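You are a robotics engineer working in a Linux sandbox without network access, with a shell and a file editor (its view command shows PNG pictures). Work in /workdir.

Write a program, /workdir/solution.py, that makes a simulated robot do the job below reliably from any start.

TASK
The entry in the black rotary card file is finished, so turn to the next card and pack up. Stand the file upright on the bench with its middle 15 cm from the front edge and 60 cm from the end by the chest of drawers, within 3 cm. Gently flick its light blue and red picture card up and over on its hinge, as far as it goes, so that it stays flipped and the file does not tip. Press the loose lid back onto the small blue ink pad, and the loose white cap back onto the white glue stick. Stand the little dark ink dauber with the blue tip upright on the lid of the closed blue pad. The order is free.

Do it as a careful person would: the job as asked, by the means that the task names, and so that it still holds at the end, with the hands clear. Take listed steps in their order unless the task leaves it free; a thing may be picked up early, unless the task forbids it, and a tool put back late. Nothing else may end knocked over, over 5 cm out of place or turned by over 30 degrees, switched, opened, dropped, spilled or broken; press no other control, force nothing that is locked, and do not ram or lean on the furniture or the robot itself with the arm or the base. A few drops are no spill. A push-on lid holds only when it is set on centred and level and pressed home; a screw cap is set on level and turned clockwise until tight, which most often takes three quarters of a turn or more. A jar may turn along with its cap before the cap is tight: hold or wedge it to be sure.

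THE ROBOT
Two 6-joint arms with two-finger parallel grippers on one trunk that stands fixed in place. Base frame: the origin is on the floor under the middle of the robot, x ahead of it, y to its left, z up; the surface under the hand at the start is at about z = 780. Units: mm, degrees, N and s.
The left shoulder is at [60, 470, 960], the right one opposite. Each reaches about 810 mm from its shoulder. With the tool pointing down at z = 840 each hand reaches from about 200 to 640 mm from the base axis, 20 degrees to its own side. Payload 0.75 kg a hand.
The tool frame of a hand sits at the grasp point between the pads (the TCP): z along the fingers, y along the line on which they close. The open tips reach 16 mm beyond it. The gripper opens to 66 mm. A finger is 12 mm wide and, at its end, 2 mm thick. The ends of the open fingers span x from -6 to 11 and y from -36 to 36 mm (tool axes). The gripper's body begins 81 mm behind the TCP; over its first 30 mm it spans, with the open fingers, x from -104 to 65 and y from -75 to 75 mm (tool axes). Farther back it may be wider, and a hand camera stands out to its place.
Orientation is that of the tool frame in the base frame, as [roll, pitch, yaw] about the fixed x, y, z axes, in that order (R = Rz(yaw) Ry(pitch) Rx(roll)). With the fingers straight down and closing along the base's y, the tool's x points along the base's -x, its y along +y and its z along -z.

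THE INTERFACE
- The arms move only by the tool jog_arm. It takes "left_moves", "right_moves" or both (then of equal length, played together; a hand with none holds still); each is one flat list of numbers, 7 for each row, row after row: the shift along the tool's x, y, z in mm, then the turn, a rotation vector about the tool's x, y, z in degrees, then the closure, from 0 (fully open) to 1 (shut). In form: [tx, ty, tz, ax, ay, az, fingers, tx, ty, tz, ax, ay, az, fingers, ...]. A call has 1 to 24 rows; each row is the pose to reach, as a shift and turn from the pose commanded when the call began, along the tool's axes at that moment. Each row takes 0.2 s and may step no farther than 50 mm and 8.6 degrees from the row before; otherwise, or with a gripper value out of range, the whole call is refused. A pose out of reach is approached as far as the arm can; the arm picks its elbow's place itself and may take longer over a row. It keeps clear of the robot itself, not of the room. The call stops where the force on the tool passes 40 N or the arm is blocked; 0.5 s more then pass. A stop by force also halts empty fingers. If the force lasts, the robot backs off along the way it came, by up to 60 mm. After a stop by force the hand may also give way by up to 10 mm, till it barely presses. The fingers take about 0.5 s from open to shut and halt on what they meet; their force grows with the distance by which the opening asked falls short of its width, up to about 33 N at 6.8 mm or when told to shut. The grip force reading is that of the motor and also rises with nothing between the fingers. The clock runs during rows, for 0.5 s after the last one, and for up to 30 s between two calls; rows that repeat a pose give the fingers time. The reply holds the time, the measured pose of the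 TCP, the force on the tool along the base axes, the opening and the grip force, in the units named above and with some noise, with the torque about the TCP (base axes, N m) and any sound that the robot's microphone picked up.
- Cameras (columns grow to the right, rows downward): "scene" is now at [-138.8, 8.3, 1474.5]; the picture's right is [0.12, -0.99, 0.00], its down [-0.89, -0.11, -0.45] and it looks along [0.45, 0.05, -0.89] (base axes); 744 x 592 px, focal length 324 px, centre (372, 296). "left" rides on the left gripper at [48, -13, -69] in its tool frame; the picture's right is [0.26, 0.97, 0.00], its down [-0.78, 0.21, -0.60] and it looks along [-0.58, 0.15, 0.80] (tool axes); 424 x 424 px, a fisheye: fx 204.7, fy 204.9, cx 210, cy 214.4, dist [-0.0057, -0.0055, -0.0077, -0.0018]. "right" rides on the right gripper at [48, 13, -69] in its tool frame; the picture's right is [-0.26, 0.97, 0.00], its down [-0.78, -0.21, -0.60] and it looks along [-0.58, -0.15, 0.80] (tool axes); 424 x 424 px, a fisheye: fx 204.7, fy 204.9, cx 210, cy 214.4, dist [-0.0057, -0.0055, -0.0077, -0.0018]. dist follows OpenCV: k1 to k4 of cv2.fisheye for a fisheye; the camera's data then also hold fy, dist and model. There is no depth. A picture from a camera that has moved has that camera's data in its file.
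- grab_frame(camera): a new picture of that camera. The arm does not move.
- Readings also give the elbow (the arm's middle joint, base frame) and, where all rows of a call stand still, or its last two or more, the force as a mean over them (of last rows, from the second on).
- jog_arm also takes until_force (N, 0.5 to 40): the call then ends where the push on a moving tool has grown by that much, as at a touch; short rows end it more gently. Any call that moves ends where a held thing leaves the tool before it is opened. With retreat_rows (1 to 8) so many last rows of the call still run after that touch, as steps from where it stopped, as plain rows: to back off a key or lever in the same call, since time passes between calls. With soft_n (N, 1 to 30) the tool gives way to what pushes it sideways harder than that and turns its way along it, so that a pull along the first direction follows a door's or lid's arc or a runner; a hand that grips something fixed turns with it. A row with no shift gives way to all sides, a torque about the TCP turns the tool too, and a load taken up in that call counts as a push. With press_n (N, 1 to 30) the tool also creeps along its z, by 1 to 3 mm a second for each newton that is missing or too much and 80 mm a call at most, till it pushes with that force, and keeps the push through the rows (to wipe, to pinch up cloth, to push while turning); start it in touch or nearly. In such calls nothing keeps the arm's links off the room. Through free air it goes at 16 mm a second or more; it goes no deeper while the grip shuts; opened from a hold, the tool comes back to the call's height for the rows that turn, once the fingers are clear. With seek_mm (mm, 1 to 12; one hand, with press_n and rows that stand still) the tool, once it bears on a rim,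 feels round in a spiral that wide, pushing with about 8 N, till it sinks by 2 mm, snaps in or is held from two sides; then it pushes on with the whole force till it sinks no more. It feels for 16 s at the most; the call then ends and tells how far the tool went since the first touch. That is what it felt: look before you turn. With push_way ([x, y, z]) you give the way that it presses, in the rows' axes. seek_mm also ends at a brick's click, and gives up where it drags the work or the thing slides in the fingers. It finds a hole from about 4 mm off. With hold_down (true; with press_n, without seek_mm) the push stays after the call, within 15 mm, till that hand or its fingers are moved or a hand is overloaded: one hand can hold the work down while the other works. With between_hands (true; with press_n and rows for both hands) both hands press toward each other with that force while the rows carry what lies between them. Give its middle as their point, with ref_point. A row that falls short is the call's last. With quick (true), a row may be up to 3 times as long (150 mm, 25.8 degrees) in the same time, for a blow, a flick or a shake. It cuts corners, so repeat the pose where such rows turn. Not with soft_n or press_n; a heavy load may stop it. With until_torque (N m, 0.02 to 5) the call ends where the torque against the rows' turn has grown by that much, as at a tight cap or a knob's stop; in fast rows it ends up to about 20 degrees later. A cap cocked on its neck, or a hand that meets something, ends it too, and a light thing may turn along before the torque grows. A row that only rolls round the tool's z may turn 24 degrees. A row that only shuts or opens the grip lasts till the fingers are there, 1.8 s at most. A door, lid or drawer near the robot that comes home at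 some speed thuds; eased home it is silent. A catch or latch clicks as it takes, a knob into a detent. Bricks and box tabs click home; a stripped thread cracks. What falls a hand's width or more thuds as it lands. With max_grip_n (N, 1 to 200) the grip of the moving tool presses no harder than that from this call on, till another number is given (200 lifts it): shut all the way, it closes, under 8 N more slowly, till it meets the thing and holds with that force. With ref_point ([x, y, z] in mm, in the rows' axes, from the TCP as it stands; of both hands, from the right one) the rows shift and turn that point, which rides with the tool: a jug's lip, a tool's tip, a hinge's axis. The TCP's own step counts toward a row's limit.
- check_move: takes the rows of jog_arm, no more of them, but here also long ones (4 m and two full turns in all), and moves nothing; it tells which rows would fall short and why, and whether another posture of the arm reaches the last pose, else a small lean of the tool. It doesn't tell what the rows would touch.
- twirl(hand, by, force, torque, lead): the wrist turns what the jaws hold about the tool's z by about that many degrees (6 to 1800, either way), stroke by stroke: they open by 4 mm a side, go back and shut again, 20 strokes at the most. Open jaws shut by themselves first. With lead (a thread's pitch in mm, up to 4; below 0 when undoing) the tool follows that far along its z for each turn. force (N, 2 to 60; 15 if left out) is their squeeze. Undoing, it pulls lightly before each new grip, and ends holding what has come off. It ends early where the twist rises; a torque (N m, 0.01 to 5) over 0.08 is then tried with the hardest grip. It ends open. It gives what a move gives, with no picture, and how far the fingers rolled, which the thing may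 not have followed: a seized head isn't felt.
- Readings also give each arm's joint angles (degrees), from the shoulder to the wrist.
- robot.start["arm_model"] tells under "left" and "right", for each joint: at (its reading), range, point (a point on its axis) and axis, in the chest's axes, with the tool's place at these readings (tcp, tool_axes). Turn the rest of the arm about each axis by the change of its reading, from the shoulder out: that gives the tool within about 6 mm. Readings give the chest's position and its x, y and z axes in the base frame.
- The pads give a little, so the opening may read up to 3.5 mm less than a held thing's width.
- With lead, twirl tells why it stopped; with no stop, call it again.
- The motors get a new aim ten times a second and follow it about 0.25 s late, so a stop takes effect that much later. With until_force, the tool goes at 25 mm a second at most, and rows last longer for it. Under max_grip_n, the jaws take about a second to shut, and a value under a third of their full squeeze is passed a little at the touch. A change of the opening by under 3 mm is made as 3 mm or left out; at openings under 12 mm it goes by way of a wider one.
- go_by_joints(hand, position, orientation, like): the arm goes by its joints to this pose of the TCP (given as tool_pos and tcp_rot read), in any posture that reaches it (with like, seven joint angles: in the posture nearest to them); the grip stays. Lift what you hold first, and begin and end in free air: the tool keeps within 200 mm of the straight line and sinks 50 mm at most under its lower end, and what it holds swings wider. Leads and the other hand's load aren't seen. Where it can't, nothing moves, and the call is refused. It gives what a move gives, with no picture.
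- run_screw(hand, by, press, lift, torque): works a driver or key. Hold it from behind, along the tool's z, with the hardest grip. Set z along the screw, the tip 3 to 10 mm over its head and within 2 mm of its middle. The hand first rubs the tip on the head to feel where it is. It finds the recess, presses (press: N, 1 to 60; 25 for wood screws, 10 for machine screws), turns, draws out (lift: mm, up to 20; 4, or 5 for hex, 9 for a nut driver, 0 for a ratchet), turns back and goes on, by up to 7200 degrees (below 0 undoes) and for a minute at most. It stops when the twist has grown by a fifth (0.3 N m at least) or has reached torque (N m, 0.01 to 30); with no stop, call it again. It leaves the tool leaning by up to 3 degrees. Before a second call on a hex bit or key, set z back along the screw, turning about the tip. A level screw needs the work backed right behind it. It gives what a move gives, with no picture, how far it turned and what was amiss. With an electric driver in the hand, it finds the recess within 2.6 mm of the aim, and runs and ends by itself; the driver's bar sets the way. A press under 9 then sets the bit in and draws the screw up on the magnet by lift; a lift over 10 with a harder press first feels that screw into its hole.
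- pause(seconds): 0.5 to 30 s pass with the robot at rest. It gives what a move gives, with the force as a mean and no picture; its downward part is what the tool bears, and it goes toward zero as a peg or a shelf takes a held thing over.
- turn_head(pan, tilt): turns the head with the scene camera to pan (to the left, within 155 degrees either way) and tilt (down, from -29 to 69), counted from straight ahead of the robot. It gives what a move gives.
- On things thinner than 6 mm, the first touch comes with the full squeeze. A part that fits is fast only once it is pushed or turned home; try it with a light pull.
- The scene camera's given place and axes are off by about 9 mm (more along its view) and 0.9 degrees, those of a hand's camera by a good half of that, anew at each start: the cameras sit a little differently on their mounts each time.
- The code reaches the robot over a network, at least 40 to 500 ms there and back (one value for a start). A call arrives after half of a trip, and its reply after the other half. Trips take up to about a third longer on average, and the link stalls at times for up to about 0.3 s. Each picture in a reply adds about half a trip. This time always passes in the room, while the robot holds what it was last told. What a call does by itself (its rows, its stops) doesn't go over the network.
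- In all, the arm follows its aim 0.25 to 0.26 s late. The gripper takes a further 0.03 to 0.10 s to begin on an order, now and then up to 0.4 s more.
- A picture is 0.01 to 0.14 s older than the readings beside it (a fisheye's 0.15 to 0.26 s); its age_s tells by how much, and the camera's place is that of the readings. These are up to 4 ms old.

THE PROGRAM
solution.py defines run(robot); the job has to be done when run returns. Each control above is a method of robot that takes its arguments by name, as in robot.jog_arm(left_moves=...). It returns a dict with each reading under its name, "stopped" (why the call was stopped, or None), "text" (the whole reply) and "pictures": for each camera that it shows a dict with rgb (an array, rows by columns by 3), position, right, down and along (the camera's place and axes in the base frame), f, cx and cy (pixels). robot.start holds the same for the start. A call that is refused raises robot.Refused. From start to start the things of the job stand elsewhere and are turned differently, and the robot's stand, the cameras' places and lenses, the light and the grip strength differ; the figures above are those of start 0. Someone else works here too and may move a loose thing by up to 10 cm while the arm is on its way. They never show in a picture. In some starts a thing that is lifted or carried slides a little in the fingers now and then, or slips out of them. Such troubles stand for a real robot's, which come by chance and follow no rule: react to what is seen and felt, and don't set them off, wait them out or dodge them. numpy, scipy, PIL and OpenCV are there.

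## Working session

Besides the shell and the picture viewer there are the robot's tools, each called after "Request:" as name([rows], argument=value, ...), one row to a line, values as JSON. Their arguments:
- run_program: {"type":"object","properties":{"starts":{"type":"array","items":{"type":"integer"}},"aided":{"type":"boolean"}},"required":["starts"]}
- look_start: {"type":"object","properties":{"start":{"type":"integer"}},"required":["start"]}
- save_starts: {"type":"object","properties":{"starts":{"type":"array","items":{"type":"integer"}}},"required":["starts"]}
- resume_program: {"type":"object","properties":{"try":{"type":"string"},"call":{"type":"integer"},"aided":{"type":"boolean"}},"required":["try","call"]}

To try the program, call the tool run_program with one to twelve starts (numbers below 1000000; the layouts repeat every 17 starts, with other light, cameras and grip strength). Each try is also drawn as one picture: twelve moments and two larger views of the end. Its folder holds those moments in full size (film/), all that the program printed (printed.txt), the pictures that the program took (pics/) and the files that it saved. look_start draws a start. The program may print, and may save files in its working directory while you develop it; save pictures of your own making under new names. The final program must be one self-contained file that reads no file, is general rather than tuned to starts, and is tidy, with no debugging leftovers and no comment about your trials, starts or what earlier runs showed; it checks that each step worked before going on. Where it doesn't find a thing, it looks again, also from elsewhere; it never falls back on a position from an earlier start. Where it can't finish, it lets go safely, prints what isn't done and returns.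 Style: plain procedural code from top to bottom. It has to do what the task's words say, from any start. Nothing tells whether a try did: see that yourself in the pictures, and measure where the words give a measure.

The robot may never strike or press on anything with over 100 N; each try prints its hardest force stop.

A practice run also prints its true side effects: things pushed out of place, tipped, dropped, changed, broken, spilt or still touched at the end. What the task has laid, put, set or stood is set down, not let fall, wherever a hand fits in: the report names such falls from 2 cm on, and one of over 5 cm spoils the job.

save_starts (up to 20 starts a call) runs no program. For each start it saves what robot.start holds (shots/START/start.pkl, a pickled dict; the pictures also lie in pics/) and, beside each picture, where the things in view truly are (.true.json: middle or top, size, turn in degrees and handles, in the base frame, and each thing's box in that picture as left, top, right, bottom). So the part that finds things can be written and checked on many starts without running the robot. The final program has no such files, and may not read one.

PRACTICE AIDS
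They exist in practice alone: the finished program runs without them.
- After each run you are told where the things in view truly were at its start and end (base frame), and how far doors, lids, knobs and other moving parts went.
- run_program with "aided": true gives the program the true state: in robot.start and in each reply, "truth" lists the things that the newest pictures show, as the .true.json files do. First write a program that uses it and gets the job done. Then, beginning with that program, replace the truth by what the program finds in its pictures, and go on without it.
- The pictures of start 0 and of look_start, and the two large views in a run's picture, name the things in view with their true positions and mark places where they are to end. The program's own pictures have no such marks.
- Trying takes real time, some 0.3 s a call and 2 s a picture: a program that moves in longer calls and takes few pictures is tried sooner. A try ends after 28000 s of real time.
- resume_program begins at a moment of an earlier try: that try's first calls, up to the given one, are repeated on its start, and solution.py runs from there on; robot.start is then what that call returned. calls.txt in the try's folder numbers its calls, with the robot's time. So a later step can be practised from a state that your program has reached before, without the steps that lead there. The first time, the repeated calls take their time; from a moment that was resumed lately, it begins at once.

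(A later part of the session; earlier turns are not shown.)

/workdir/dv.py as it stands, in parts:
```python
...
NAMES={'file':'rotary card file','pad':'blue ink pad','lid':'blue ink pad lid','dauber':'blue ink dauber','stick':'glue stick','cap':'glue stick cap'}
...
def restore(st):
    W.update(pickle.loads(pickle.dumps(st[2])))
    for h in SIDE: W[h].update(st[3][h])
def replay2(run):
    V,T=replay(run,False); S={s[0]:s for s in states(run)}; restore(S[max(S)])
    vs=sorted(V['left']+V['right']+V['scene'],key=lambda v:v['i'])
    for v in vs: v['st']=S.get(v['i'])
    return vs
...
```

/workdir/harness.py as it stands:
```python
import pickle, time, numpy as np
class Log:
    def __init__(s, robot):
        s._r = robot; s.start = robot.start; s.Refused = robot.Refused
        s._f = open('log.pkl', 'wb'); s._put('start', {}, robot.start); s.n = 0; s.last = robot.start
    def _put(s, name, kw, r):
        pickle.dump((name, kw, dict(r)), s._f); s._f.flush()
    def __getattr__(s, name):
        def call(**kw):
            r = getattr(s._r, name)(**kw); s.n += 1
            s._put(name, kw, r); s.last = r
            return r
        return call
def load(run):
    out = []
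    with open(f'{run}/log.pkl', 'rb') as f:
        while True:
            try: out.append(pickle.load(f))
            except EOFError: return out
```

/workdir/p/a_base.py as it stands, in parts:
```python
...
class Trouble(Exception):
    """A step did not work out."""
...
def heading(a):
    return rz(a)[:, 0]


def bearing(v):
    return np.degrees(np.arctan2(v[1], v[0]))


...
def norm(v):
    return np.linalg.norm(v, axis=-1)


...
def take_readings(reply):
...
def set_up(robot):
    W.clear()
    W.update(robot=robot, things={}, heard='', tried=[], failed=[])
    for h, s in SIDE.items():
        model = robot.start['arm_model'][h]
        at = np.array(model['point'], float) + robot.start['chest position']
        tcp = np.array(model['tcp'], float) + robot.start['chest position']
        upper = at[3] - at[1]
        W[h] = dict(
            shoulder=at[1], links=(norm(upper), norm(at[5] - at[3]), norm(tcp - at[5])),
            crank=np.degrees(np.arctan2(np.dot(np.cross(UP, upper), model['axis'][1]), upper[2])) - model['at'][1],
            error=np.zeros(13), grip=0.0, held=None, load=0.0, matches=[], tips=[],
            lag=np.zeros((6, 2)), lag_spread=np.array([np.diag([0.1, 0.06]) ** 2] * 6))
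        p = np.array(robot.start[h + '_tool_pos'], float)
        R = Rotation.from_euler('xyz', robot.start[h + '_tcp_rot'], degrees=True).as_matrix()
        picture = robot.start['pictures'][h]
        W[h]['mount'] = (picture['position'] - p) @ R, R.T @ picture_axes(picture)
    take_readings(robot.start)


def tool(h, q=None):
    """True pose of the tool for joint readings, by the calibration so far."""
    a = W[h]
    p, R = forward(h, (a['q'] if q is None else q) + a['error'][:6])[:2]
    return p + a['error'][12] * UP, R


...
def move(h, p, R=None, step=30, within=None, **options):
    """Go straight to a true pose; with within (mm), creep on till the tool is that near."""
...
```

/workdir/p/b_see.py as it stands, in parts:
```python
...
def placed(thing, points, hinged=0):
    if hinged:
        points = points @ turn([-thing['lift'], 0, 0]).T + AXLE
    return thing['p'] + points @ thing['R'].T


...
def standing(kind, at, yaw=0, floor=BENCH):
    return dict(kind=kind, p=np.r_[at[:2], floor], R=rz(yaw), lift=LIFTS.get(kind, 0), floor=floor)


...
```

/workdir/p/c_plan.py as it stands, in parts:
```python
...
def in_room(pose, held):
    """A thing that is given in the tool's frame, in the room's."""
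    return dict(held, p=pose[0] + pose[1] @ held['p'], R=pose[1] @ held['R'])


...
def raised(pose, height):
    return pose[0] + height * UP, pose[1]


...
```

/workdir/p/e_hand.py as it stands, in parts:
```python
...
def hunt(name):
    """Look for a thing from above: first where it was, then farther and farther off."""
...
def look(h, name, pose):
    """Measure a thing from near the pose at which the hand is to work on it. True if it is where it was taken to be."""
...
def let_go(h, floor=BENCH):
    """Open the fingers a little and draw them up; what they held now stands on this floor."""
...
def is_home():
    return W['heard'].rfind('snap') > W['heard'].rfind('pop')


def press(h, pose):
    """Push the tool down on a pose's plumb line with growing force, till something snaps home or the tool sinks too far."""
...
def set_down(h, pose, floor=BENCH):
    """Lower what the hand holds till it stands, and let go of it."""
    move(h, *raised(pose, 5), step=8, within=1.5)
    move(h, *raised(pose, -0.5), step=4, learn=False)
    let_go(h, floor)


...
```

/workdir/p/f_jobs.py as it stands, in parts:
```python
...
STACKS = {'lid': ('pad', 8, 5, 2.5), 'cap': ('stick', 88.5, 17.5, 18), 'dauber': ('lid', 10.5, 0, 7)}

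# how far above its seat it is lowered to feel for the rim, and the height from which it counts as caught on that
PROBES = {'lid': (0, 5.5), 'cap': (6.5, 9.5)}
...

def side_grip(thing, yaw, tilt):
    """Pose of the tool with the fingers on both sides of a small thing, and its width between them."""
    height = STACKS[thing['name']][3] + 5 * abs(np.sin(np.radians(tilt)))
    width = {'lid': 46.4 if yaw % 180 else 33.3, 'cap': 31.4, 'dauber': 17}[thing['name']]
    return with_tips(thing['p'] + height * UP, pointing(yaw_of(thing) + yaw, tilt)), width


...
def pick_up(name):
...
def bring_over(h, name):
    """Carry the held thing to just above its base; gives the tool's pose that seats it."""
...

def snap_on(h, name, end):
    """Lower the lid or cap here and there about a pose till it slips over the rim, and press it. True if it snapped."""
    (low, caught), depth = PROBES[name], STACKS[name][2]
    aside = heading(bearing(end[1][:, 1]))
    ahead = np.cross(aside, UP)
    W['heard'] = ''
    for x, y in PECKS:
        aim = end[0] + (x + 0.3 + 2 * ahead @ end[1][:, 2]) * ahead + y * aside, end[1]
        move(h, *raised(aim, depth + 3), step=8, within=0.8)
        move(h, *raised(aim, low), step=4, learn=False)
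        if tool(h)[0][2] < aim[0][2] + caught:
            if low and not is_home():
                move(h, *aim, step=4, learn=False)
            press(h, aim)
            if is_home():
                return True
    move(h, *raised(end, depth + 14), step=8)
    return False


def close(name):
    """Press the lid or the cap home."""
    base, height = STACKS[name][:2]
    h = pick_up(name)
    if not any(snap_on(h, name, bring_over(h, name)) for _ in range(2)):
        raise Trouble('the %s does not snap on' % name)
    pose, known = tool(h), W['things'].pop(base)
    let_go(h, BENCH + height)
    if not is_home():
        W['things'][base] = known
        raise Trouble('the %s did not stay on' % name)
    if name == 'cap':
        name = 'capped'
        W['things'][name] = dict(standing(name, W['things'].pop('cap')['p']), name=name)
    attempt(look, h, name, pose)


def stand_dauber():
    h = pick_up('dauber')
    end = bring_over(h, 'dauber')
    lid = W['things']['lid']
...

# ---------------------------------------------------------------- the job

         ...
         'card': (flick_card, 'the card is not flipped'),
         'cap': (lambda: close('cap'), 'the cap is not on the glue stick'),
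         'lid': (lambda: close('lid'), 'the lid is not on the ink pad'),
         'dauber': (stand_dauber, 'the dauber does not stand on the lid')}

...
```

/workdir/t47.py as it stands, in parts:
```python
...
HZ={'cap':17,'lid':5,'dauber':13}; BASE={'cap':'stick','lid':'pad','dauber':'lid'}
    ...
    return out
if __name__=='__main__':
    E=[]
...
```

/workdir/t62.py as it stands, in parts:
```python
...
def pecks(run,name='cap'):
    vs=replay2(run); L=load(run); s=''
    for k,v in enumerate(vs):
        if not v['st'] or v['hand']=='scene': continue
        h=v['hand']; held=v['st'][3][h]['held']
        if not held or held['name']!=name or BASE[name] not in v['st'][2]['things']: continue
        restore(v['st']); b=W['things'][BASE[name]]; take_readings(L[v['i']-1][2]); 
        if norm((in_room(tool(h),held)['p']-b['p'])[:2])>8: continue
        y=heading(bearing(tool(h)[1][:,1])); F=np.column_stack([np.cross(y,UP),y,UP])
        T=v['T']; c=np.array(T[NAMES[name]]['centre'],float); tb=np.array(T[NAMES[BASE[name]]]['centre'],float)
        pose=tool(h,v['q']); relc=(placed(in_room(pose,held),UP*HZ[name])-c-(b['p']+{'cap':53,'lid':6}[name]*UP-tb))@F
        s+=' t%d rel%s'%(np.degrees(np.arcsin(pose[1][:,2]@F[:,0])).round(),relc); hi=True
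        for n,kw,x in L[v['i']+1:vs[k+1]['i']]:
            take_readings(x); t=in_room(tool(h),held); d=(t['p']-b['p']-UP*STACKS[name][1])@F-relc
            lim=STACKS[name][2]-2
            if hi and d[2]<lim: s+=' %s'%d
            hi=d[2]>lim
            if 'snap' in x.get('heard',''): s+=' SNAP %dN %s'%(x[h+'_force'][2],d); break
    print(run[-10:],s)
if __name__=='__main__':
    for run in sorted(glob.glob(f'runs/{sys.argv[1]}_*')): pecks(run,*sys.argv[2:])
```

```bash
cd /workdir; python - <<'E'
s=open('p/f_jobs.py').read()
old=s[s.index("# how far above its seat"):s.index("def side_grip")]
s=s.replace(old,'''# heights over its seat: where it is last centred, to which it is lowered to feel for the rim, and where it counts as caught on that
PROBES = {'lid': (8, 0, 5.5), 'cap': (14.5, 6.5, 9.5)}

# offsets, ahead of the camera and across, at which it is tried in turn
PECKS = ((0, 0), (1.4, 0), (-1.4, 0), (0.7, 1.2), (-0.7, -1.2), (0.7, -1.2), (-0.7, 1.2), (2.8, 0), (-2.8, 0))


''')
old=s[s.index("def snap_on"):s.index("# ---------------------------------------------------------------- the job")]
s=s.replace(old,'''def snap_on(h, name, end):
    """Lower the lid or cap here and there about a pose till it slips over the rim, and press it. True if it snapped."""
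    (near, low, caught), depth = PROBES[name], STACKS[name][2]
    aside = heading(bearing(end[1][:, 1]))
    ahead = np.cross(aside, UP)
    # seen at a slant, the rounded cap seems to stand farther ahead than it does
    bias = 0.4 + 3.3 * ahead @ end[1][:, 2] if name == 'cap' else 0
    W['heard'] = ''
    for x, y in PECKS:
        aim = end[0] + (x + bias) * ahead + y * aside, end[1]
        move(h, *raised(aim, depth + 3), step=8, within=1.2)
        move(h, *raised(aim, near), step=4, learn=False)
        if tool(h)[0][2] < aim[0][2] + near + 1.5 and norm((tool(h)[0] - aim[0])[:2]) > 0.5:
            move(h, *raised(aim, near), step=4, within=0.7)
        move(h, *raised(aim, low), step=4, learn=False)
        if tool(h)[0][2] < aim[0][2] + caught:
            if low and not is_home():
                move(h, *aim, step=4, learn=False)
            press(h, aim)
            if is_home():
                return True
    move(h, *raised(end, depth + 14), step=8)
    return False


def close(name):
    """Press the lid or the cap home, and see that the closed thing stands there."""
    (base, height, *_), closed = STACKS[name], 'capped stick' if name == 'cap' else name
    if name in W['pressed']:
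        hunt(closed)
        return
    h = pick_up(name)
    if not any(snap_on(h, name, bring_over(h, name)) for _ in range(2)):
        raise Trouble('the %s does not snap on' % name)
    pose, known = tool(h), W['things'].pop(base)
    let_go(h, BENCH + height)
    if not is_home():
        W['things'][base] = known
        raise Trouble('the %s did not stay on' % name)
    W['pressed'].add(name)
    if name == 'cap':
        W['things'][closed] = dict(standing(closed, W['things'].pop(name)['p']), name=closed)
    look(h, closed, pose)


def stand_dauber():
    h = pick_up('dauber')
    end = bring_over(h, 'dauber')
    lid = W['things']['lid']
    set_down(h, end, lid['floor'] + STACKS['dauber'][1])
    if not look(h, 'dauber', end) or norm((W['things']['dauber']['p'] - lid['p'])[:2]) > 7:
        raise Trouble('the dauber does not stand on the middle of the lid')


''')
s=s.replace("""'the dauber does not stand on the lid')}""","""'the dauber does not stand on the lid'),
         'last look': (lambda: hunt('file'), 'the file was not seen at the end')}""")
s=s.replace("'the cap is not on the glue stick'","'the glue stick does not stand there with its cap on'")
open('p/f_jobs.py','w').write(s)
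for f in ('a_base','b_see','c_plan','d_survey'):
    s=open(f'p/{f}.py').read()
    s=s.replace("'capped'","'capped stick'").replace("tried=[], failed=[])","tried=[], failed=[], pressed=set())")
    open(f'p/{f}.py','w').write(s)
E
grep -n "capped" p/*.py | cut -c1-170; sed -n '/^def run/,$p' p/f_jobs.py
```

```text
p/b_see.py:105:    'capped stick': ((PALE, 120, 0, 14, 0.3, 0.8), (PALE, 90, 0, 12, 0.3, 0.8), (PALE, 55, 0, 11, 0.2, 0.7), (-PALE, 120, 24, 32, 0.3, 0.75)),
p/b_see.py:168:    'capped stick': ((COOLER, rings((15.6, 121.8), (15.6, 88.5), (15, 0)), 0),),
p/b_see.py:179:    'capped stick': ((PALE, rings((11, 121.8), (7, 80), (7, 50))),),
p/c_plan.py:9:SOLIDS = {'file': (42, 42, 15, 86), 'flipped': (42, 42, 15, 86), 'stick': (0, 0, 16, 106), 'capped stick': (0, 0, 16, 122),
p/d_survey.py:12:LEAST_RATE = {'file': 0.36, 'flipped': 0.35, 'stick': 0.57, 'capped stick': 0.4, 'cap': 0.6, 'pad': 0.5, 'lid': 0.5, 'dauber': 0.57}
p/f_jobs.py:213:    (base, height, *_), closed = STACKS[name], 'capped stick' if name == 'cap' else name
def run(robot):
    set_up(robot)
    failures = dict.fromkeys(STEPS, 0)
    undone = set(STEPS)
    known = attempt(get_to_know) or attempt(get_to_know)
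    while known and (ready := [step for step in STEPS if step in undone and failures[step] < 4
                               and not (step == 'dauber' and 'lid' in undone)]):
        step = min(ready, key=lambda step: failures[step] // 2)
        W['tried'] = []
        if attempt(STEPS[step][0]):
            undone.remove(step)
        else:
            failures[step] += 1
            W['failed'] += W['tried']
            if not all(any(attempt(recover, h) for _ in range(5)) for h in SIDE):
                break
        if file := W['things'].get('file'):
            undone |= {step for step, holds in (('file', at_goal(file)), ('card', file['kind'] == 'flipped')) if not holds}
    for h in SIDE:
        attempt(park, h)
    print('Not done: ' + '; '.join(STEPS[step][1] for step in STEPS if step in undone) if undone else 'All done.')
```

Request:
run_program(starts=[103,111,114,118,120,128,135,104,102,105,106,107], aided=true)

```text
start 103: the program ran to its end; ended at 419 s after 209 calls; force stops 0; side effects: none; picture: runs/014_start103/film.png
truly, at the start (base frame, mm): rotary card file middle [422.0, 6.0, 817.0], turned -114.0 degrees; bench front strip top [360.0, 330.0, 780.0], turned -90.0 degrees; front art card middle [406.0, 13.0, 846.0], turned to 0.0 degrees (shut 0.0, open -138.0); blue ink pad middle [458.0, 383.0, 786.0], turned -103.0 degrees; glue stick middle [514.0, -95.0, 833.0], turned -175.0 degrees; blue ink dauber middle [457.0, 485.0, 793.0], turned -96.0 degrees; blue ink pad lid middle [400.0, 270.0, 785.0], turned -90.0 degrees; back art card middle [455.0, -8.0, 851.0], turned to -0.0 degrees (shut 0.0, open 138.0); card file knob middle [432.0, 1.0, 824.0], turned to -0.0 degrees (shut 0.0, open 360.0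); glue stick cap middle [380.0, -120.0, 797.0], turned -90.0 degrees; bottom tape strip middle [688.0, 313.0, 783.0], turned -90.0 degrees
truly, at the end (base frame, mm): rotary card file middle [381.0, 97.0, 817.0], turned -58.0 degrees; bench front strip top [360.0, 330.0, 780.0], turned -90.0 degrees; front art card middle [411.0, 116.0, 851.0], turned to -138.0 degrees (shut 0.0, open -138.0); blue ink pad middle [459.0, 383.0, 786.0], turned -103.0 degrees; glue stick middle [515.0, -94.0, 833.0], turned -175.0 degrees; blue ink dauber middle [459.0, 383.0, 812.0], turned -110.0 degrees; blue ink pad lid middle [459.0, 383.0, 794.0], turned -103.0 degrees; black marker middle [553.0, 602.0, 788.0], turned -137.0 degrees; card file knob middle [389.0, 102.0, 824.0], turned to -5.4 degrees (shut 0.0, open 360.0)
truly, parts that move: front art card turns from 0 (shut) to -138 (open) degrees: 0 at the start, -138 to 0 on the way, -138 at the end; back art card turns from 0 (shut) to 138 (open) degrees: -0 at the start, -0 to -0 on the way, -0 at the end; card file knob turns from 0 (shut) to 360 (open) degrees: -0 at the start, -5.4 to 1.4 on the way, -5.4 at the end; water mister pump slides from 0 (shut) to 6 (open) mm: -0 at the start, -0 to -0 on the way, -0 at the end
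All done.

start 111: the program ran to its end; ended at 581 s after 284 calls; force stops 0; side effects: none; picture: runs/014_start111/film.png
truly, at the start (base frame, mm): rotary card file middle [528.0, 132.0, 817.0], turned -4.0 degrees; bench front strip top [360.0, 380.0, 780.0], turned -90.0 degrees; front art card middle [527.0, 114.0, 846.0], turned to 0.0 degrees (shut 0.0, open -138.0); blue ink pad middle [538.0, 378.0, 786.0], turned 91.0 degrees; glue stick middle [441.0, -19.0, 833.0], turned 150.0 degrees; blue ink dauber middle [435.0, 441.0, 793.0], turned 6.0 degrees; blue ink pad lid middle [400.0, 320.0, 785.0], turned -90.0 degrees; glue stick cap middle [380.0, -70.0, 797.0], turned -90.0 degrees; back art card middle [531.0, 168.0, 851.0], turned to -0.0 degrees (shut 0.0, open 138.0); card file knob middle [529.0, 143.0, 824.0], turned to -0.0 degrees (shut 0.0, open 360.0); wet wipes pack middle [667.0, -62.0, 788.0], turned -84.0 degrees
truly, at the end (base frame, mm): rotary card file middle [377.0, 143.0, 817.0], turned -45.0 degrees; bench front strip top [360.0, 380.0, 780.0], turned -90.0 degrees; front art card middle [403.0, 169.0, 851.0], turned to -138.0 degrees (shut 0.0, open -138.0); blue ink pad middle [539.0, 377.0, 786.0], turned 92.0 degrees; glue stick middle [442.0, -17.0, 833.0], turned 151.0 degrees; blue ink dauber middle [541.0, 377.0, 812.0], turned 7.0 degrees; blue ink pad lid middle [539.0, 377.0, 794.0], turned -89.0 degrees; card file knob middle [384.0, 150.0, 824.0], turned to -5.6 degrees (shut 0.0, open 360.0); black marker middle [553.0, 652.0, 788.0], turned -137.0 degrees
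truly, parts that move: front art card turns from 0 (shut) to -138 (open) degrees: 0 at the start, -138 to 0 on the way, -138 at the end; back art card turns from 0 (shut) to 138 (open) degrees: -0 at the start, -0 to -0 on the way, -0 at the end; card file knob turns from 0 (shut) to 360 (open) degrees: -0 at the start, -5.6 to 0.2 on the way, -5.6 at the end; water mister pump slides from 0 (shut) to 6 (open) mm: -0 at the start, -0 to -0 on the way, -0 at the end
All done.

start 114: the program ran to its end; ended at 381 s after 171 calls; force stops 0; side effects: none; picture: runs/014_start114/film.png
truly, at the start (base frame, mm): rotary card file middle [512.0, 8.0, 817.0], turned 67.0 degrees; bench front strip top [360.0, 280.0, 780.0], turned -90.0 degrees; front art card middle [529.0, 1.0, 846.0], turned to 0.0 degrees (shut 0.0, open -138.0); blue ink pad middle [458.0, 201.0, 786.0], turned -77.0 degrees; glue stick middle [583.0, -163.0, 833.0], turned 96.0 degrees; blue ink dauber middle [402.0, 319.0, 793.0], turned -59.0 degrees; blue ink pad lid middle [400.0, 220.0, 785.0], turned -90.0 degrees; glue stick cap middle [380.0, -170.0, 797.0], turned -90.0 degrees; back art card middle [479.0, 22.0, 851.0], turned to -0.0 degrees (shut 0.0, open 138.0); card file knob middle [502.0, 12.0, 824.0], turned to -0.0 degrees (shut 0.0, open 360.0)
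truly, at the end (base frame, mm): rotary card file middle [373.0, 41.0, 817.0], turned 16.0 degrees; bench front strip top [360.0, 280.0, 780.0], turned -90.0 degrees; front art card middle [363.0, 75.0, 852.0], turned to -138.0 degrees (shut 0.0, open -138.0); blue ink pad middle [454.0, 146.0, 786.0], turned -76.0 degrees; glue stick middle [582.0, -164.0, 833.0], turned 99.0 degrees; blue ink dauber middle [453.0, 146.0, 812.0], turned -151.0 degrees; blue ink pad lid middle [454.0, 146.0, 794.0], turned 103.0 degrees; black marker middle [553.0, 552.0, 788.0], turned -137.0 degrees; glue stick cap middle [582.0, -164.0, 886.0], turned -40.0 degrees; ochre paint tube cap middle [613.0, 610.0, 799.0], turned 118.0 degrees; back art card middle [363.0, 76.0, 850.0], turned to -0.0 degrees (shut 0.0, open 138.0)
truly, parts that move: front art card turns from 0 (shut) to -138 (open) degrees: 0 at the start, -138 to 0 on the way, -138 at the end; back art card turns from 0 (shut) to 138 (open) degrees: -0 at the start, -0 to -0 on the way, -0 at the end; card file knob turns from 0 (shut) to 360 (open) degrees: -0 at the start, -3.2 to -0 on the way, -3.2 at the end; water mister pump slides from 0 (shut) to 6 (open) mm: -0 at the start, -0 to -0 on the way, -0 at the end
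All done.

start 118: the program ran to its end; ended at 611 s after 322 calls; force stops 0; side effects: none; picture: runs/014_start118/film.png
truly, at the start (base frame, mm): rotary card file middle [500.0, -54.0, 817.0], turned 171.0 degrees; bench front strip top [410.0, 280.0, 780.0], turned -90.0 degrees; front art card middle [502.0, -37.0, 846.0], turned to 0.0 degrees (shut 0.0, open -138.0); blue ink pad middle [577.0, 196.0, 786.0], turned 136.0 degrees; glue stick middle [604.0, -299.0, 833.0], turned 117.0 degrees; blue ink dauber middle [490.0, 316.0, 793.0], turned 38.0 degrees; blue ink pad lid middle [450.0, 220.0, 785.0], turned -90.0 degrees; back art card middle [494.0, -90.0, 851.0], turned to -0.0 degrees (shut 0.0, open 138.0); card file knob middle [498.0, -65.0, 824.0], turned to -0.0 degrees (shut 0.0, open 360.0); glue stick cap middle [430.0, -170.0, 797.0], turned -90.0 degrees
truly, at the end (base frame, mm): rotary card file middle [433.0, 57.0, 817.0], turned 165.0 degrees; bench front strip top [410.0, 280.0, 780.0], turned -90.0 degrees; front art card middle [424.0, 22.0, 852.0], turned to -138.0 degrees (shut 0.0, open -138.0); blue ink pad middle [576.0, 197.0, 786.0], turned 137.0 degrees; glue stick middle [607.0, -298.0, 833.0], turned 116.0 degrees; blue ink dauber middle [576.0, 197.0, 812.0], turned -66.0 degrees; blue ink pad lid middle [576.0, 197.0, 794.0], turned -44.0 degrees; glue stick cap middle [607.0, -298.0, 886.0], turned -70.0 degrees; black marker middle [603.0, 552.0, 788.0], turned -137.0 degrees
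truly, parts that move: front art card turns from 0 (shut) to -138 (open) degrees: 0 at the start, -138 to 0 on the way, -138 at the end; back art card turns from 0 (shut) to 138 (open) degrees: -0 at the start, -0 to -0 on the way, -0 at the end; card file knob turns from 0 (shut) to 360 (open) degrees: -0 at the start, -3.9 to -0 on the way, -3.9 at the end
Setback: the cap does not snap on
All done.

start 120: the program ran to its end; ended at 381 s after 179 calls; force stops 0; side effects: none; picture: runs/014_start120/film.png
truly, at the start (base frame, mm): rotary card file middle [422.0, 6.0, 817.0], turned -114.0 degrees; bench front strip top [360.0, 330.0, 780.0], turned -90.0 degrees; front art card middle [406.0, 13.0, 846.0], turned to 0.0 degrees (shut 0.0, open -138.0); blue ink pad middle [458.0, 383.0, 786.0], turned -103.0 degrees; glue stick middle [514.0, -95.0, 833.0], turned -175.0 degrees; blue ink dauber middle [457.0, 485.0, 793.0], turned -96.0 degrees; blue ink pad lid middle [400.0, 270.0, 785.0], turned -90.0 degrees; back art card middle [455.0, -9.0, 851.0], turned to -0.0 degrees (shut 0.0, open 138.0); card file knob middle [432.0, 1.0, 824.0], turned to -0.0 degrees (shut 0.0, open 360.0); glue stick cap middle [380.0, -120.0, 797.0], turned -90.0 degrees; bottom tape strip middle [688.0, 313.0, 783.0], turned -90.0 degrees; round paintbrush middle [682.0, 392.0, 787.0], turned 75.0 degrees; black marker middle [553.0, 602.0, 788.0], turned -137.0 degrees; paint palette middle [675.0, 546.0, 788.0], turned -89.0 degrees; centre tape strip middle [776.0, 312.0, 782.0], turned -90.0 degrees
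truly, at the end (base frame, mm): rotary card file middle [380.0, 92.0, 817.0], turned -58.0 degrees; bench front strip top [360.0, 330.0, 780.0], turned -90.0 degrees; front art card middle [410.0, 111.0, 851.0], turned to -138.0 degrees (shut 0.0, open -138.0); blue ink pad middle [459.0, 384.0, 786.0], turned -103.0 degrees; glue stick middle [514.0, -94.0, 833.0], turned -177.0 degrees; blue ink dauber middle [460.0, 382.0, 812.0], turned -111.0 degrees; blue ink pad lid middle [459.0, 384.0, 794.0], turned -103.0 degrees; black marker middle [553.0, 602.0, 788.0], turned -137.0 degrees; card file knob middle [388.0, 97.0, 824.0], turned to -5.7 degrees (shut 0.0, open 360.0)
truly, parts that move: front art card turns from 0 (shut) to -138 (open) degrees: 0 at the start, -138 to 0 on the way, -138 at the end; back art card turns from 0 (shut) to 138 (open) degrees: -0 at the start, -0 to -0 on the way, -0 at the end; card file knob turns from 0 (shut) to 360 (open) degrees: -0 at the start, -5.7 to 2.1 on the way, -5.7 at the end; water mister pump slides from 0 (shut) to 6 (open) mm: -0 at the start, -0 to -0 on the way, -0 at the end
All done.

start 128: the program ran to its end; ended at 410 s after 194 calls; force stops 0; side effects: none; picture: runs/014_start128/film.png
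truly, at the start (base frame, mm): rotary card file middle [528.0, 132.0, 817.0], turned -4.0 degrees; bench front strip top [360.0, 380.0, 780.0], turned -90.0 degrees; front art card middle [527.0, 114.0, 846.0], turned to 0.0 degrees (shut 0.0, open -138.0); blue ink pad middle [538.0, 378.0, 786.0], turned 91.0 degrees; glue stick middle [441.0, -19.0, 833.0], turned 150.0 degrees; blue ink dauber middle [435.0, 441.0, 793.0], turned 6.0 degrees; blue ink pad lid middle [400.0, 320.0, 785.0], turned -90.0 degrees; glue stick cap middle [380.0, -70.0, 797.0], turned -90.0 degrees; back art card middle [531.0, 168.0, 851.0], turned to -0.0 degrees (shut 0.0, open 138.0); card file knob middle [529.0, 143.0, 824.0], turned to -0.0 degrees (shut 0.0, open 360.0); bottom tape strip middle [688.0, 363.0, 783.0], turned -90.0 degrees; round paintbrush middle [682.0, 442.0, 787.0], turned 75.0 degrees; black marker middle [553.0, 652.0, 788.0], turned -137.0 degrees; paint palette middle [675.0, 596.0, 788.0], turned -89.0 degrees; centre tape strip middle [776.0, 362.0, 782.0], turned -90.0 degrees
truly, at the end (base frame, mm): rotary card file middle [378.0, 146.0, 817.0], turned -45.0 degrees; bench front strip top [360.0, 380.0, 780.0], turned -90.0 degrees; front art card middle [403.0, 171.0, 852.0], turned to -138.0 degrees (shut 0.0, open -138.0); blue ink pad middle [539.0, 378.0, 786.0], turned 91.0 degrees; glue stick middle [441.0, -19.0, 833.0], turned 150.0 degrees; blue ink dauber middle [538.0, 378.0, 812.0], turned -8.0 degrees; blue ink pad lid middle [539.0, 378.0, 794.0], turned -89.0 degrees; card file knob middle [385.0, 153.0, 824.0], turned to -4.0 degrees (shut 0.0, open 360.0); black marker middle [553.0, 652.0, 788.0], turned -137.0 degrees
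truly, parts that move: front art card turns from 0 (shut) to -138 (open) degrees: 0 at the start, -138 to 0 on the way, -138 at the end; back art card turns from 0 (shut) to 138 (open) degrees: -0 at the start, -0 to -0 on the way, -0 at the end; card file knob turns from 0 (shut) to 360 (open) degrees: -0 at the start, -4 to -0 on the way, -4 at the end; water mister pump slides from 0 (shut) to 6 (open) mm: -0 at the start, -0 to -0 on the way, -0 at the end
All done.

start 135: the program ran to its end; ended at 637 s after 331 calls; force stops 0; side effects: none; picture: runs/014_start135/film.png
truly, at the start (base frame, mm): rotary card file middle [500.0, -54.0, 817.0], turned 171.0 degrees; bench front strip top [410.0, 280.0, 780.0], turned -90.0 degrees; front art card middle [502.0, -37.0, 846.0], turned to 0.0 degrees (shut 0.0, open -138.0); blue ink pad middle [577.0, 196.0, 786.0], turned 136.0 degrees; glue stick middle [604.0, -299.0, 833.0], turned 117.0 degrees; blue ink dauber middle [490.0, 316.0, 793.0], turned 38.0 degrees; blue ink pad lid middle [450.0, 220.0, 785.0], turned -90.0 degrees; glue stick cap middle [430.0, -170.0, 797.0], turned -90.0 degrees; back art card middle [494.0, -90.0, 851.0], turned to -0.0 degrees (shut 0.0, open 138.0); card file knob middle [498.0, -65.0, 824.0], turned to -0.0 degrees (shut 0.0, open 360.0); wet wipes pack middle [717.0, -162.0, 788.0], turned -84.0 degrees
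truly, at the end (base frame, mm): rotary card file middle [432.0, 57.0, 817.0], turned 165.0 degrees; bench front strip top [410.0, 280.0, 780.0], turned -90.0 degrees; front art card middle [423.0, 22.0, 852.0], turned to -138.0 degrees (shut 0.0, open -138.0); glue stick middle [608.0, -310.0, 833.0], turned 119.0 degrees; blue ink dauber middle [575.0, 197.0, 812.0], turned -66.0 degrees; blue ink pad lid middle [575.0, 197.0, 794.0], turned -45.0 degrees; glue stick cap middle [608.0, -310.0, 886.0], turned -70.0 degrees; black marker middle [603.0, 552.0, 788.0], turned -137.0 degrees
truly, parts that move: front art card turns from 0 (shut) to -138 (open) degrees: 0 at the start, -138 to 0 on the way, -138 at the end; back art card turns from 0 (shut) to 138 (open) degrees: -0 at the start, -0 to -0 on the way, -0 at the end; card file knob turns from 0 (shut) to 360 (open) degrees: -0 at the start, -3.3 to -0 on the way, -3.3 at the end; water mister pump slides from 0 (shut) to 6 (open) mm: -0 at the start, -0 to -0 on the way, -0 at the end; punch button slides from 0 (shut) to 4 (open) mm: -0 at the start, -0 to -0 on the way, -0 at the end
Setback: the cap does not snap on
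All done.

start 104: the program ran to its end; ended at 405 s after 174 calls; force stops 0; side effects: none; picture: runs/014_start104/film.png
truly, at the start (base frame, mm): rotary card file middle [566.0, -169.0, 817.0], turned -87.0 degrees; bench front strip top [360.0, 280.0, 780.0], turned -90.0 degrees; front art card middle [548.0, -170.0, 846.0], turned to 0.0 degrees (shut 0.0, open -138.0); blue ink pad middle [520.0, 233.0, 786.0], turned -133.0 degrees; glue stick middle [480.0, -134.0, 833.0], turned -105.0 degrees; blue ink dauber middle [325.0, 281.0, 793.0], turned 46.0 degrees; blue ink pad lid middle [400.0, 220.0, 785.0], turned -90.0 degrees; glue stick cap middle [380.0, -170.0, 797.0], turned -90.0 degrees; card file knob middle [577.0, -168.0, 824.0], turned to -0.0 degrees (shut 0.0, open 360.0); back art card middle [602.0, -167.0, 851.0], turned to -0.0 degrees (shut 0.0, open 138.0)
truly, at the end (base frame, mm): rotary card file middle [377.0, 52.0, 817.0], turned -75.0 degrees; bench front strip top [360.0, 280.0, 780.0], turned -90.0 degrees; front art card middle [411.0, 61.0, 852.0], turned to -138.0 degrees (shut 0.0, open -138.0); blue ink pad middle [521.0, 234.0, 786.0], turned -134.0 degrees; glue stick middle [480.0, -134.0, 833.0], turned -105.0 degrees; blue ink dauber middle [522.0, 233.0, 812.0], turned 152.0 degrees; blue ink pad lid middle [521.0, 234.0, 794.0], turned -133.0 degrees; black marker middle [553.0, 552.0, 788.0], turned -137.0 degrees; glue stick cap middle [480.0, -134.0, 886.0], turned -92.0 degrees
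truly, parts that move: front art card turns from 0 (shut) to -138 (open) degrees: 0 at the start, -138 to 0 on the way, -138 at the end; card file knob turns from 0 (shut) to 360 (open) degrees: -0 at the start, -3.9 to 0.6 on the way, -3.9 at the end; back art card turns from 0 (shut) to 138 (open) degrees: -0 at the start, -0 to -0 on the way, -0 at the end; water mister pump slides from 0 (shut) to 6 (open) mm: -0 at the start, -0 to -0 on the way, -0 at the end
All done.

start 102: the program ran to its end; ended at 384 s after 165 calls; force stops 0; side effects: none; picture: runs/014_start102/film.png
truly, at the start (base frame, mm): rotary card file middle [454.0, -18.0, 817.0], turned 103.0 degrees; bench front strip top [360.0, 280.0, 780.0], turned -90.0 degrees; front art card middle [471.0, -14.0, 846.0], turned to 0.0 degrees (shut 0.0, open -138.0); blue ink pad middle [528.0, 213.0, 786.0], turned 83.0 degrees; glue stick middle [563.0, -268.0, 833.0], turned -42.0 degrees; blue ink dauber middle [396.0, 367.0, 793.0], turned 31.0 degrees; blue ink pad lid middle [400.0, 220.0, 785.0], turned -90.0 degrees; back art card middle [419.0, -26.0, 851.0], turned to -0.0 degrees (shut 0.0, open 138.0); glue stick cap middle [380.0, -170.0, 797.0], turned -90.0 degrees; card file knob middle [443.0, -20.0, 824.0], turned to -0.0 degrees (shut 0.0, open 360.0); wet wipes pack middle [667.0, -161.0, 788.0], turned -84.0 degrees; bottom tape strip middle [688.0, 263.0, 783.0], turned -90.0 degrees
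truly, at the end (base frame, mm): rotary card file middle [382.0, 57.0, 817.0], turned 149.0 degrees; bench front strip top [360.0, 280.0, 780.0], turned -90.0 degrees; front art card middle [363.0, 26.0, 852.0], turned to -138.0 degrees (shut 0.0, open -138.0); blue ink pad middle [528.0, 213.0, 786.0], turned 83.0 degrees; glue stick middle [563.0, -268.0, 833.0], turned -42.0 degrees; blue ink dauber middle [527.0, 212.0, 812.0], turned 129.0 degrees; blue ink pad lid middle [528.0, 213.0, 794.0], turned -97.0 degrees; glue stick cap middle [563.0, -268.0, 886.0], turned -119.0 degrees; black marker middle [553.0, 552.0, 788.0], turned -137.0 degrees; ochre paint tube cap middle [613.0, 610.0, 799.0], turned 118.0 degrees
truly, parts that move: front art card turns from 0 (shut) to -138 (open) degrees: 0 at the start, -138 to 0 on the way, -138 at the end; back art card turns from 0 (shut) to 138 (open) degrees: -0 at the start, -0 to -0 on the way, -0 at the end; card file knob turns from 0 (shut) to 360 (open) degrees: -0 at the start, -2.9 to 0.3 on the way, -2.9 at the end; water mister pump slides from 0 (shut) to 6 (open) mm: -0 at the start, -0 to -0 on the way, -0 at the end; punch button slides from 0 (shut) to 4 (open) mm: -0 at the start, -0 to -0 on the way, -0 at the end
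All done.

start 105: the program ran to its end; ended at 448 s after 210 calls; force stops 0; side effects: none; picture: runs/014_start105/film.png
truly, at the start (base frame, mm): rotary card file middle [567.0, 73.0, 817.0], turned -7.0 degrees; bench front strip top [410.0, 330.0, 780.0], turned -90.0 degrees; front art card middle [564.0, 55.0, 846.0], turned to 0.0 degrees (shut 0.0, open -138.0); blue ink pad middle [591.0, 250.0, 786.0], turned -85.0 degrees; glue stick middle [492.0, -293.0, 833.0], turned -100.0 degrees; blue ink dauber middle [438.0, 381.0, 793.0], turned -175.0 degrees; blue ink pad lid middle [450.0, 270.0, 785.0], turned -90.0 degrees; glue stick cap middle [430.0, -120.0, 797.0], turned -90.0 degrees; card file knob middle [568.0, 84.0, 824.0], turned to -0.0 degrees (shut 0.0, open 360.0); back art card middle [571.0, 109.0, 851.0], turned to -0.0 degrees (shut 0.0, open 138.0); wet wipes pack middle [717.0, -112.0, 788.0], turned -84.0 degrees
truly, at the end (base frame, mm): rotary card file middle [430.0, 101.0, 817.0], turned -60.0 degrees; bench front strip top [410.0, 330.0, 780.0], turned -90.0 degrees; front art card middle [461.0, 119.0, 851.0], turned to -138.0 degrees (shut 0.0, open -138.0); glue stick middle [493.0, -293.0, 833.0], turned -100.0 degrees; blue ink dauber middle [594.0, 250.0, 812.0], turned -36.0 degrees; blue ink pad lid middle [594.0, 250.0, 794.0], turned -86.0 degrees; glue stick cap middle [493.0, -293.0, 886.0], turned -105.0 degrees; black marker middle [603.0, 602.0, 788.0], turned -137.0 degrees; card file knob middle [438.0, 106.0, 824.0], turned to -5.4 degrees (shut 0.0, open 360.0)
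truly, parts that move: front art card turns from 0 (shut) to -138 (open) degrees: 0 at the start, -138 to 0 on the way, -138 at the end; card file knob turns from 0 (shut) to 360 (open) degrees: -0 at the start, -5.4 to -0 on the way, -5.4 at the end; back art card turns from 0 (shut) to 138 (open) degrees: -0 at the start, -0 to -0 on the way, -0 at the end
All done.

start 106: the program ran to its end; ended at 539 s after 233 calls; force stops 0; side effects: none; picture: runs/014_start106/film.png
truly, at the start (base frame, mm): rotary card file middle [488.0, -3.0, 817.0], turned -153.0 degrees; bench front strip top [360.0, 330.0, 780.0], turned -90.0 degrees; front art card middle [480.0, 13.0, 846.0], turned to 0.0 degrees (shut 0.0, open -138.0); blue ink pad middle [410.0, 362.0, 786.0], turned 39.0 degrees; glue stick middle [466.0, -153.0, 833.0], turned -77.0 degrees; blue ink dauber middle [445.0, 425.0, 793.0], turned -101.0 degrees; blue ink pad lid middle [400.0, 270.0, 785.0], turned -90.0 degrees; glue stick cap middle [380.0, -120.0, 797.0], turned -90.0 degrees; back art card middle [505.0, -35.0, 851.0], turned to -0.0 degrees (shut 0.0, open 138.0); card file knob middle [494.0, -13.0, 824.0], turned to -0.0 degrees (shut 0.0, open 360.0); bottom tape strip middle [688.0, 313.0, 783.0], turned -90.0 degrees
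truly, at the end (base frame, mm): rotary card file middle [384.0, 99.0, 817.0], turned 151.0 degrees; bench front strip top [360.0, 330.0, 780.0], turned -90.0 degrees; front art card middle [366.0, 68.0, 852.0], turned to -138.0 degrees (shut 0.0, open -138.0); blue ink pad middle [410.0, 362.0, 786.0], turned 39.0 degrees; glue stick middle [467.0, -152.0, 833.0], turned -77.0 degrees; blue ink dauber middle [412.0, 361.0, 812.0], turned -107.0 degrees; blue ink pad lid middle [410.0, 362.0, 794.0], turned -141.0 degrees; glue stick cap middle [467.0, -152.0, 886.0], turned -109.0 degrees; black marker middle [553.0, 602.0, 788.0], turned -137.0 degrees
truly, parts that move: front art card turns from 0 (shut) to -138 (open) degrees: 0 at the start, -138 to 0 on the way, -138 at the end; back art card turns from 0 (shut) to 138 (open) degrees: -0 at the start, -0 to -0 on the way, -0 at the end; card file knob turns from 0 (shut) to 360 (open) degrees: -0 at the start, -4.6 to 0.8 on the way, -4.6 at the end; water mister pump slides from 0 (shut) to 6 (open) mm: -0 at the start, -0 to -0 on the way, -0 at the end
All done.

start 107: the program ran to its end; ended at 469 s after 224 calls; force stops 0; side effects: none; picture: runs/014_start107/film.png
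truly, at the start (base frame, mm): rotary card file middle [555.0, -102.0, 817.0], turned 120.0 degrees; bench front strip top [410.0, 280.0, 780.0], turned -90.0 degrees; front art card middle [570.0, -93.0, 846.0], turned to 0.0 degrees (shut 0.0, open -138.0); blue ink pad middle [579.0, 260.0, 786.0], turned -165.0 degrees; glue stick middle [528.0, -221.0, 833.0], turned -118.0 degrees; blue ink dauber middle [516.0, 346.0, 793.0], turned -127.0 degrees; blue ink pad lid middle [450.0, 220.0, 785.0], turned -90.0 degrees; back art card middle [523.0, -120.0, 851.0], turned to -0.0 degrees (shut 0.0, open 138.0); glue stick cap middle [430.0, -170.0, 797.0], turned -90.0 degrees; card file knob middle [545.0, -108.0, 824.0], turned to -0.0 degrees (shut 0.0, open 360.0)
truly, at the end (base frame, mm): rotary card file middle [431.0, 51.0, 817.0], turned 165.0 degrees; bench front strip top [410.0, 280.0, 780.0], turned -90.0 degrees; front art card middle [422.0, 17.0, 852.0], turned to -138.0 degrees (shut 0.0, open -138.0); glue stick middle [529.0, -221.0, 833.0], turned -119.0 degrees; blue ink dauber middle [579.0, 259.0, 812.0], turned -143.0 degrees; blue ink pad lid middle [578.0, 259.0, 794.0], turned 15.0 degrees; glue stick cap middle [529.0, -221.0, 886.0], turned -122.0 degrees; black marker middle [603.0, 552.0, 788.0], turned -137.0 degrees
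truly, parts that move: front art card turns from 0 (shut) to -138 (open) degrees: 0 at the start, -138 to 0 on the way, -138 at the end; back art card turns from 0 (shut) to 138 (open) degrees: -0 at the start, -0 to -0 on the way, -0 at the end; card file knob turns from 0 (shut) to 360 (open) degrees: -0 at the start, -3.3 to 1.6 on the way, -3.3 at the end; water mister pump slides from 0 (shut) to 6 (open) mm: -0 at the start, -0 to -0 on the way, -0 at the end
All done.
```

```bash
cd /workdir; cat > t74.py <<'E'
from t47 import *
def pecks(run,name='cap'):
    vs=replay2(run); L=load(run); s=''
    for k,v in enumerate(vs):
        if not v['st'] or v['hand']=='scene': continue
        h=v['hand']; held=v['st'][3][h]['held']
        if not held or held['name']!=name or BASE[name] not in v['st'][2]['things']: continue
        restore(v['st']); b=W['things'][BASE[name]]; take_readings(L[v['i']-1][2]); 
        if norm((in_room(tool(h),held)['p']-b['p'])[:2])>8: continue
        y=heading(bearing(tool(h)[1][:,1])); F=np.column_stack([np.cross(y,UP),y,UP])
        T=v['T']; c=np.array(T[NAMES[name]]['centre'],float); tb=np.array(T[NAMES[BASE[name]]]['centre'],float)
        pose=tool(h,v['q']); relc=(placed(in_room(pose,held),UP*HZ[name])-c-(b['p']+{'cap':53,'lid':6}[name]*UP-tb))@F
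        s+='\n   i%d t%d w%.1f rel%s size%s'%(v['i'],np.degrees(np.arcsin(pose[1][:,2]@F[:,0])).round(),v['width'],relc,T[NAMES[name]].get('size')); prev=None
        for n,kw,x in L[v['i']+1:vs[k+1]['i']]:
            take_readings(x); t=in_room(tool(h),held); d=(t['p']-b['p']-UP*STACKS[name][1])@F
            if prev is not None and prev[2]>12.8 and d[2]<12.8: s+=' (%.1f %.1f)>%.1f'%(*(prev-relc)[:2],d[2])
            prev=d
            if 'snap' in x.get('heard',''): s+=' SNAP %dN %s'%(x[h+'_force'][2],d); break
    print(run[-8:],s)
if __name__=='__main__':
    for run in sorted(glob.glob(f'runs/{sys.argv[1]}_*'))[int(sys.argv[2])::2]: pecks(run)
E
(python t74.py 014 0 > a.txt & python t74.py 014 1 > b.txt; wait); cat a.txt b.txt | sed 's/  */ /g; s/\[ /[/g; s/\([0-9]\.[0-9]\)[0-9]/\1/g'; python - <<'E'
import sys; sys.path.insert(0,'/workdir')
from harness import load
L=load('/workdir/runs/014_start118')
print([t for n,k,x in L[90:100] for t in x.get('truth',[]) if 'glue' in t['name']][-2:])
E
```

```text
start102 
 i95 t12 w30.7 rel[0.6 -0.4 -0.7] size[32.0, 32.0, 34.0] (0.6 -0.1)>5.7 SNAP 8N [1.3 -0.3 -0.2]
start104 
 i99 t12 w30.8 rel[-0.3 0.8 0.3] size[32.0, 32.0, 34.0] (1.2 -1.2)>10.1 (2.5 -0.8)>4.7 SNAP 10N [1.6 -0.4 -0.6]
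start106 
 i99 t12 w29.5 rel[0.6 0.4 -0.8] size[32.0, 32.0, 34.0] (0.7 -0.5)>10.6 (2.5 -0.1)>10.1 (-1.0 -0.4)>10.4 (0.6 0.9)>10.4 (-0.4 -1.3)>10.5 (1.2 -1.3)>10.2 (0.1 0.6)>10.5 (3.5 -0.2)>10.1 (-2.4 -0.4)>10.8
 i153 t14 w28.6 rel[0.4 0.0 -0.8] size[32.0, 32.0, 34.0] (1.2 0.1)>10.7 (2.2 -0.3)>11.1 (-0.7 -0.6)>6.1 SNAP 12N [-0.6 -0.3 -0.4]
start111 
 i105 t24 w30.7 rel[-0.5 -1.6 1.2] size[32.0, 32.0, 34.0] (4.6 2.1)>12.1 (4.4 0.2)>11.0 (0.6 1.7)>12.4 (3.2 3.3)>11.9 (1.9 0.3)>12.7 (0.7 -0.2)>12.8 (2.6 0.9)>12.3 (2.0 2.4)>12.5 (4.6 1.7)>12.1 (0.7 1.3)>12.7
 i185 t30 w30.7 rel[1.4 -0.0 0.8] size[32.0, 32.0, 34.0] (-0.2 0.6)>12.8 (0.3 -0.1)>12.4 (1.6 -0.1)>12.6 (-0.2 -0.4)>11.6 (2.1 1.1)>12.0 (0.9 -0.4)>11.3 SNAP 10N [0.5 -0.1 1.0]
start118 
 i94 t24 w30.8 rel[0.9 0.2 -0.9] size[32.0, 32.0, 34.0] (-0.3 -0.6)>12.6 (1.3 -0.7)>11.6 (2.5 -0.4)>11.5 (-0.2 0.3)>11.1 (1.8 1.0)>11.2 (0.2 -1.2)>11.1 (1.6 -1.8)>11.1 (0.3 1.2)>11.0 (3.7 0.1)>11.6 (-1.1 -0.7)>11.0
 i148 t23 w30.8 rel[0.8 -1.0 -1.3] size[32.0, 32.0, 34.0] (0.7 0.8)>10.9 (2.8 1.0)>10.5 (-0.6 0.5)>11.0 (1.5 2.2)>10.9 (0.7 -0.2)>11.1 (1.5 -0.2)>11.0 (0.1 2.3)>11.0 (3.0 0.5)>11.1 (-0.9 1.1)>12.7 (-1.5 1.4)>10.8 (40.8 27.0)>-74.6
 i225 t24 w28.6 rel[1.3 0.6 -1.2] size[32.0, 32.0, 34.0] (0.1 -0.7)>11.1 (2.0 -0.5)>11.2 (-1.3 -0.2)>10.8 (1.1 0.8)>11.2 (-0.3 -1.5)>10.9 (0.6 -1.6)>10.9 (0.2 0.7)>7.4 SNAP 12N [0.7 0.5 -0.1]
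start128 
 i93 t24 w30.7 rel[0.7 -1.3 0.2] size[32.0, 32.0, 34.0] (1.3 1.5)>11.8 (2.8 0.6)>11.4 (-0.2 1.2)>11.3 (1.5 3.0)>11.5 (0.4 0.1)>6.4 SNAP 18N [0.5 -0.5 0.4]
start103 
 i87 t-24 w30.9 rel[-1.6 -0.2 0.7] size[32.0, 32.0, 34.0] (1.0 0.8)>12.5 (2.0 0.6)>12.0 (-1.0 0.0)>11.9 (1.2 1.1)>12.0 (-0.6 -1.3)>10.6 (1.2 -0.7)>12.8 (0.3 2.0)>12.7 (-2.2 0.4)>11.8
 i135 t-24 w30.9 rel[-2.1 1.3 0.7] size[32.0, 32.0, 34.0] (-0.1 -1.6)>12.8 (0.6 -1.5)>5.3 SNAP 20N [0.5 -0.5 -0.6]
start105 
 i107 t0 w30.8 rel[-0.0 -0.5 -1.2] size[32.0, 32.0, 34.0] (1.5 1.3)>11.1 (0.1 1.0)>10.2 (2.2 0.0)>9.8 (-1.1 0.5)>10.8 (2.3 2.0)>12.5 (0.5 1.4)>9.9 (-0.8 -0.4)>10.4 (1.5 -0.1)>3.9 SNAP 9N [1.2 -0.5 -0.5]
start107 
 i91 t12 w29.8 rel[1.2 0.4 0.1] size[32.0, 32.0, 34.0] (0.7 -0.6)>11.8 (0.9 0.3)>11.2 (1.5 -0.1)>10.8 (-1.9 -0.2)>11.5 (0.9 1.0)>11.5 (-1.1 -1.5)>12.4 (-0.8 -1.4)>11.5 (0.1 -1.7)>10.9 (-1.2 0.4)>11.5 (2.5 -0.3)>10.9 (-1.4 -0.4)>11.2
 i147 t12 w29.5 rel[0.5 0.4 0.1] size[32.0, 32.0, 34.0] (0.5 -0.6)>7.4 SNAP 14N [1.1 -0.2 0.3]
start114 
 i93 t24 w29.7 rel[1.6 0.5 -1.4] size[32.0, 32.0, 34.0] (0.6 -0.3)>6.7 SNAP 14N [-0.1 0.8 -2.3]
start120 
 i92 t24 w30.2 rel[0.2 -0.2 0.2] size[32.0, 32.0, 34.0] (1.7 0.1)>10.4 (2.7 -0.3)>10.6 (0.6 -0.2)>8.5 SNAP 12N [-0.6 0.2 -0.7]
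start135 
 i101 t23 w30.8 rel[1.2 0.1 0.1] size[32.0, 32.0, 34.0] (1.0 -0.2)>12.2 (2.2 -0.3)>12.1 (-1.1 -0.6)>11.5 (1.1 0.4)>12.0 (-0.1 -1.4)>11.6 (1.5 -1.1)>11.6 (-0.4 1.0)>11.4 (2.9 -0.5)>11.9 (-2.0 -1.0)>11.5
 i164 t24 w30.8 rel[1.3 -0.3 -0.3] size[32.0, 32.0, 34.0] (0.3 0.8)>11.5 (2.0 0.1)>11.0 (-1.3 0.8)>11.8 (1.1 1.5)>11.0 (-0.1 -0.7)>11.4 (0.7 -1.7)>11.8 (-0.7 1.8)>11.8 (3.4 0.7)>11.4 (0.1 -0.0)>11.5 (40.4 26.0)>-72.5
 i239 t24 w29.2 rel[0.9 0.3 -0.1] size[32.0, 32.0, 34.0] (1.3 -0.4)>11.0 (3.5 -0.5)>12.6 (2.8 0.1)>12.3 (2.2 0.1)>11.1 (1.1 -0.4)>7.6 SNAP 6N [0.5 0.8 0.8]
[{'name': 'glue stick', 'centre': [604.0, -299.0, 833.0], 'size': [30.0, 30.0, 106.0], 'yaw': 117.0, 'tilt': 0, 'foot_top_z': [780.0, 886.0]}, {'name': 'glue stick cap', 'centre': [606.0, -299.0, 901.0], 'size': [32.0, 32.0, 34.0], 'yaw': -90.0, 'tilt': 0, 'foot_top_z': [884.0, 918.0]}]
```

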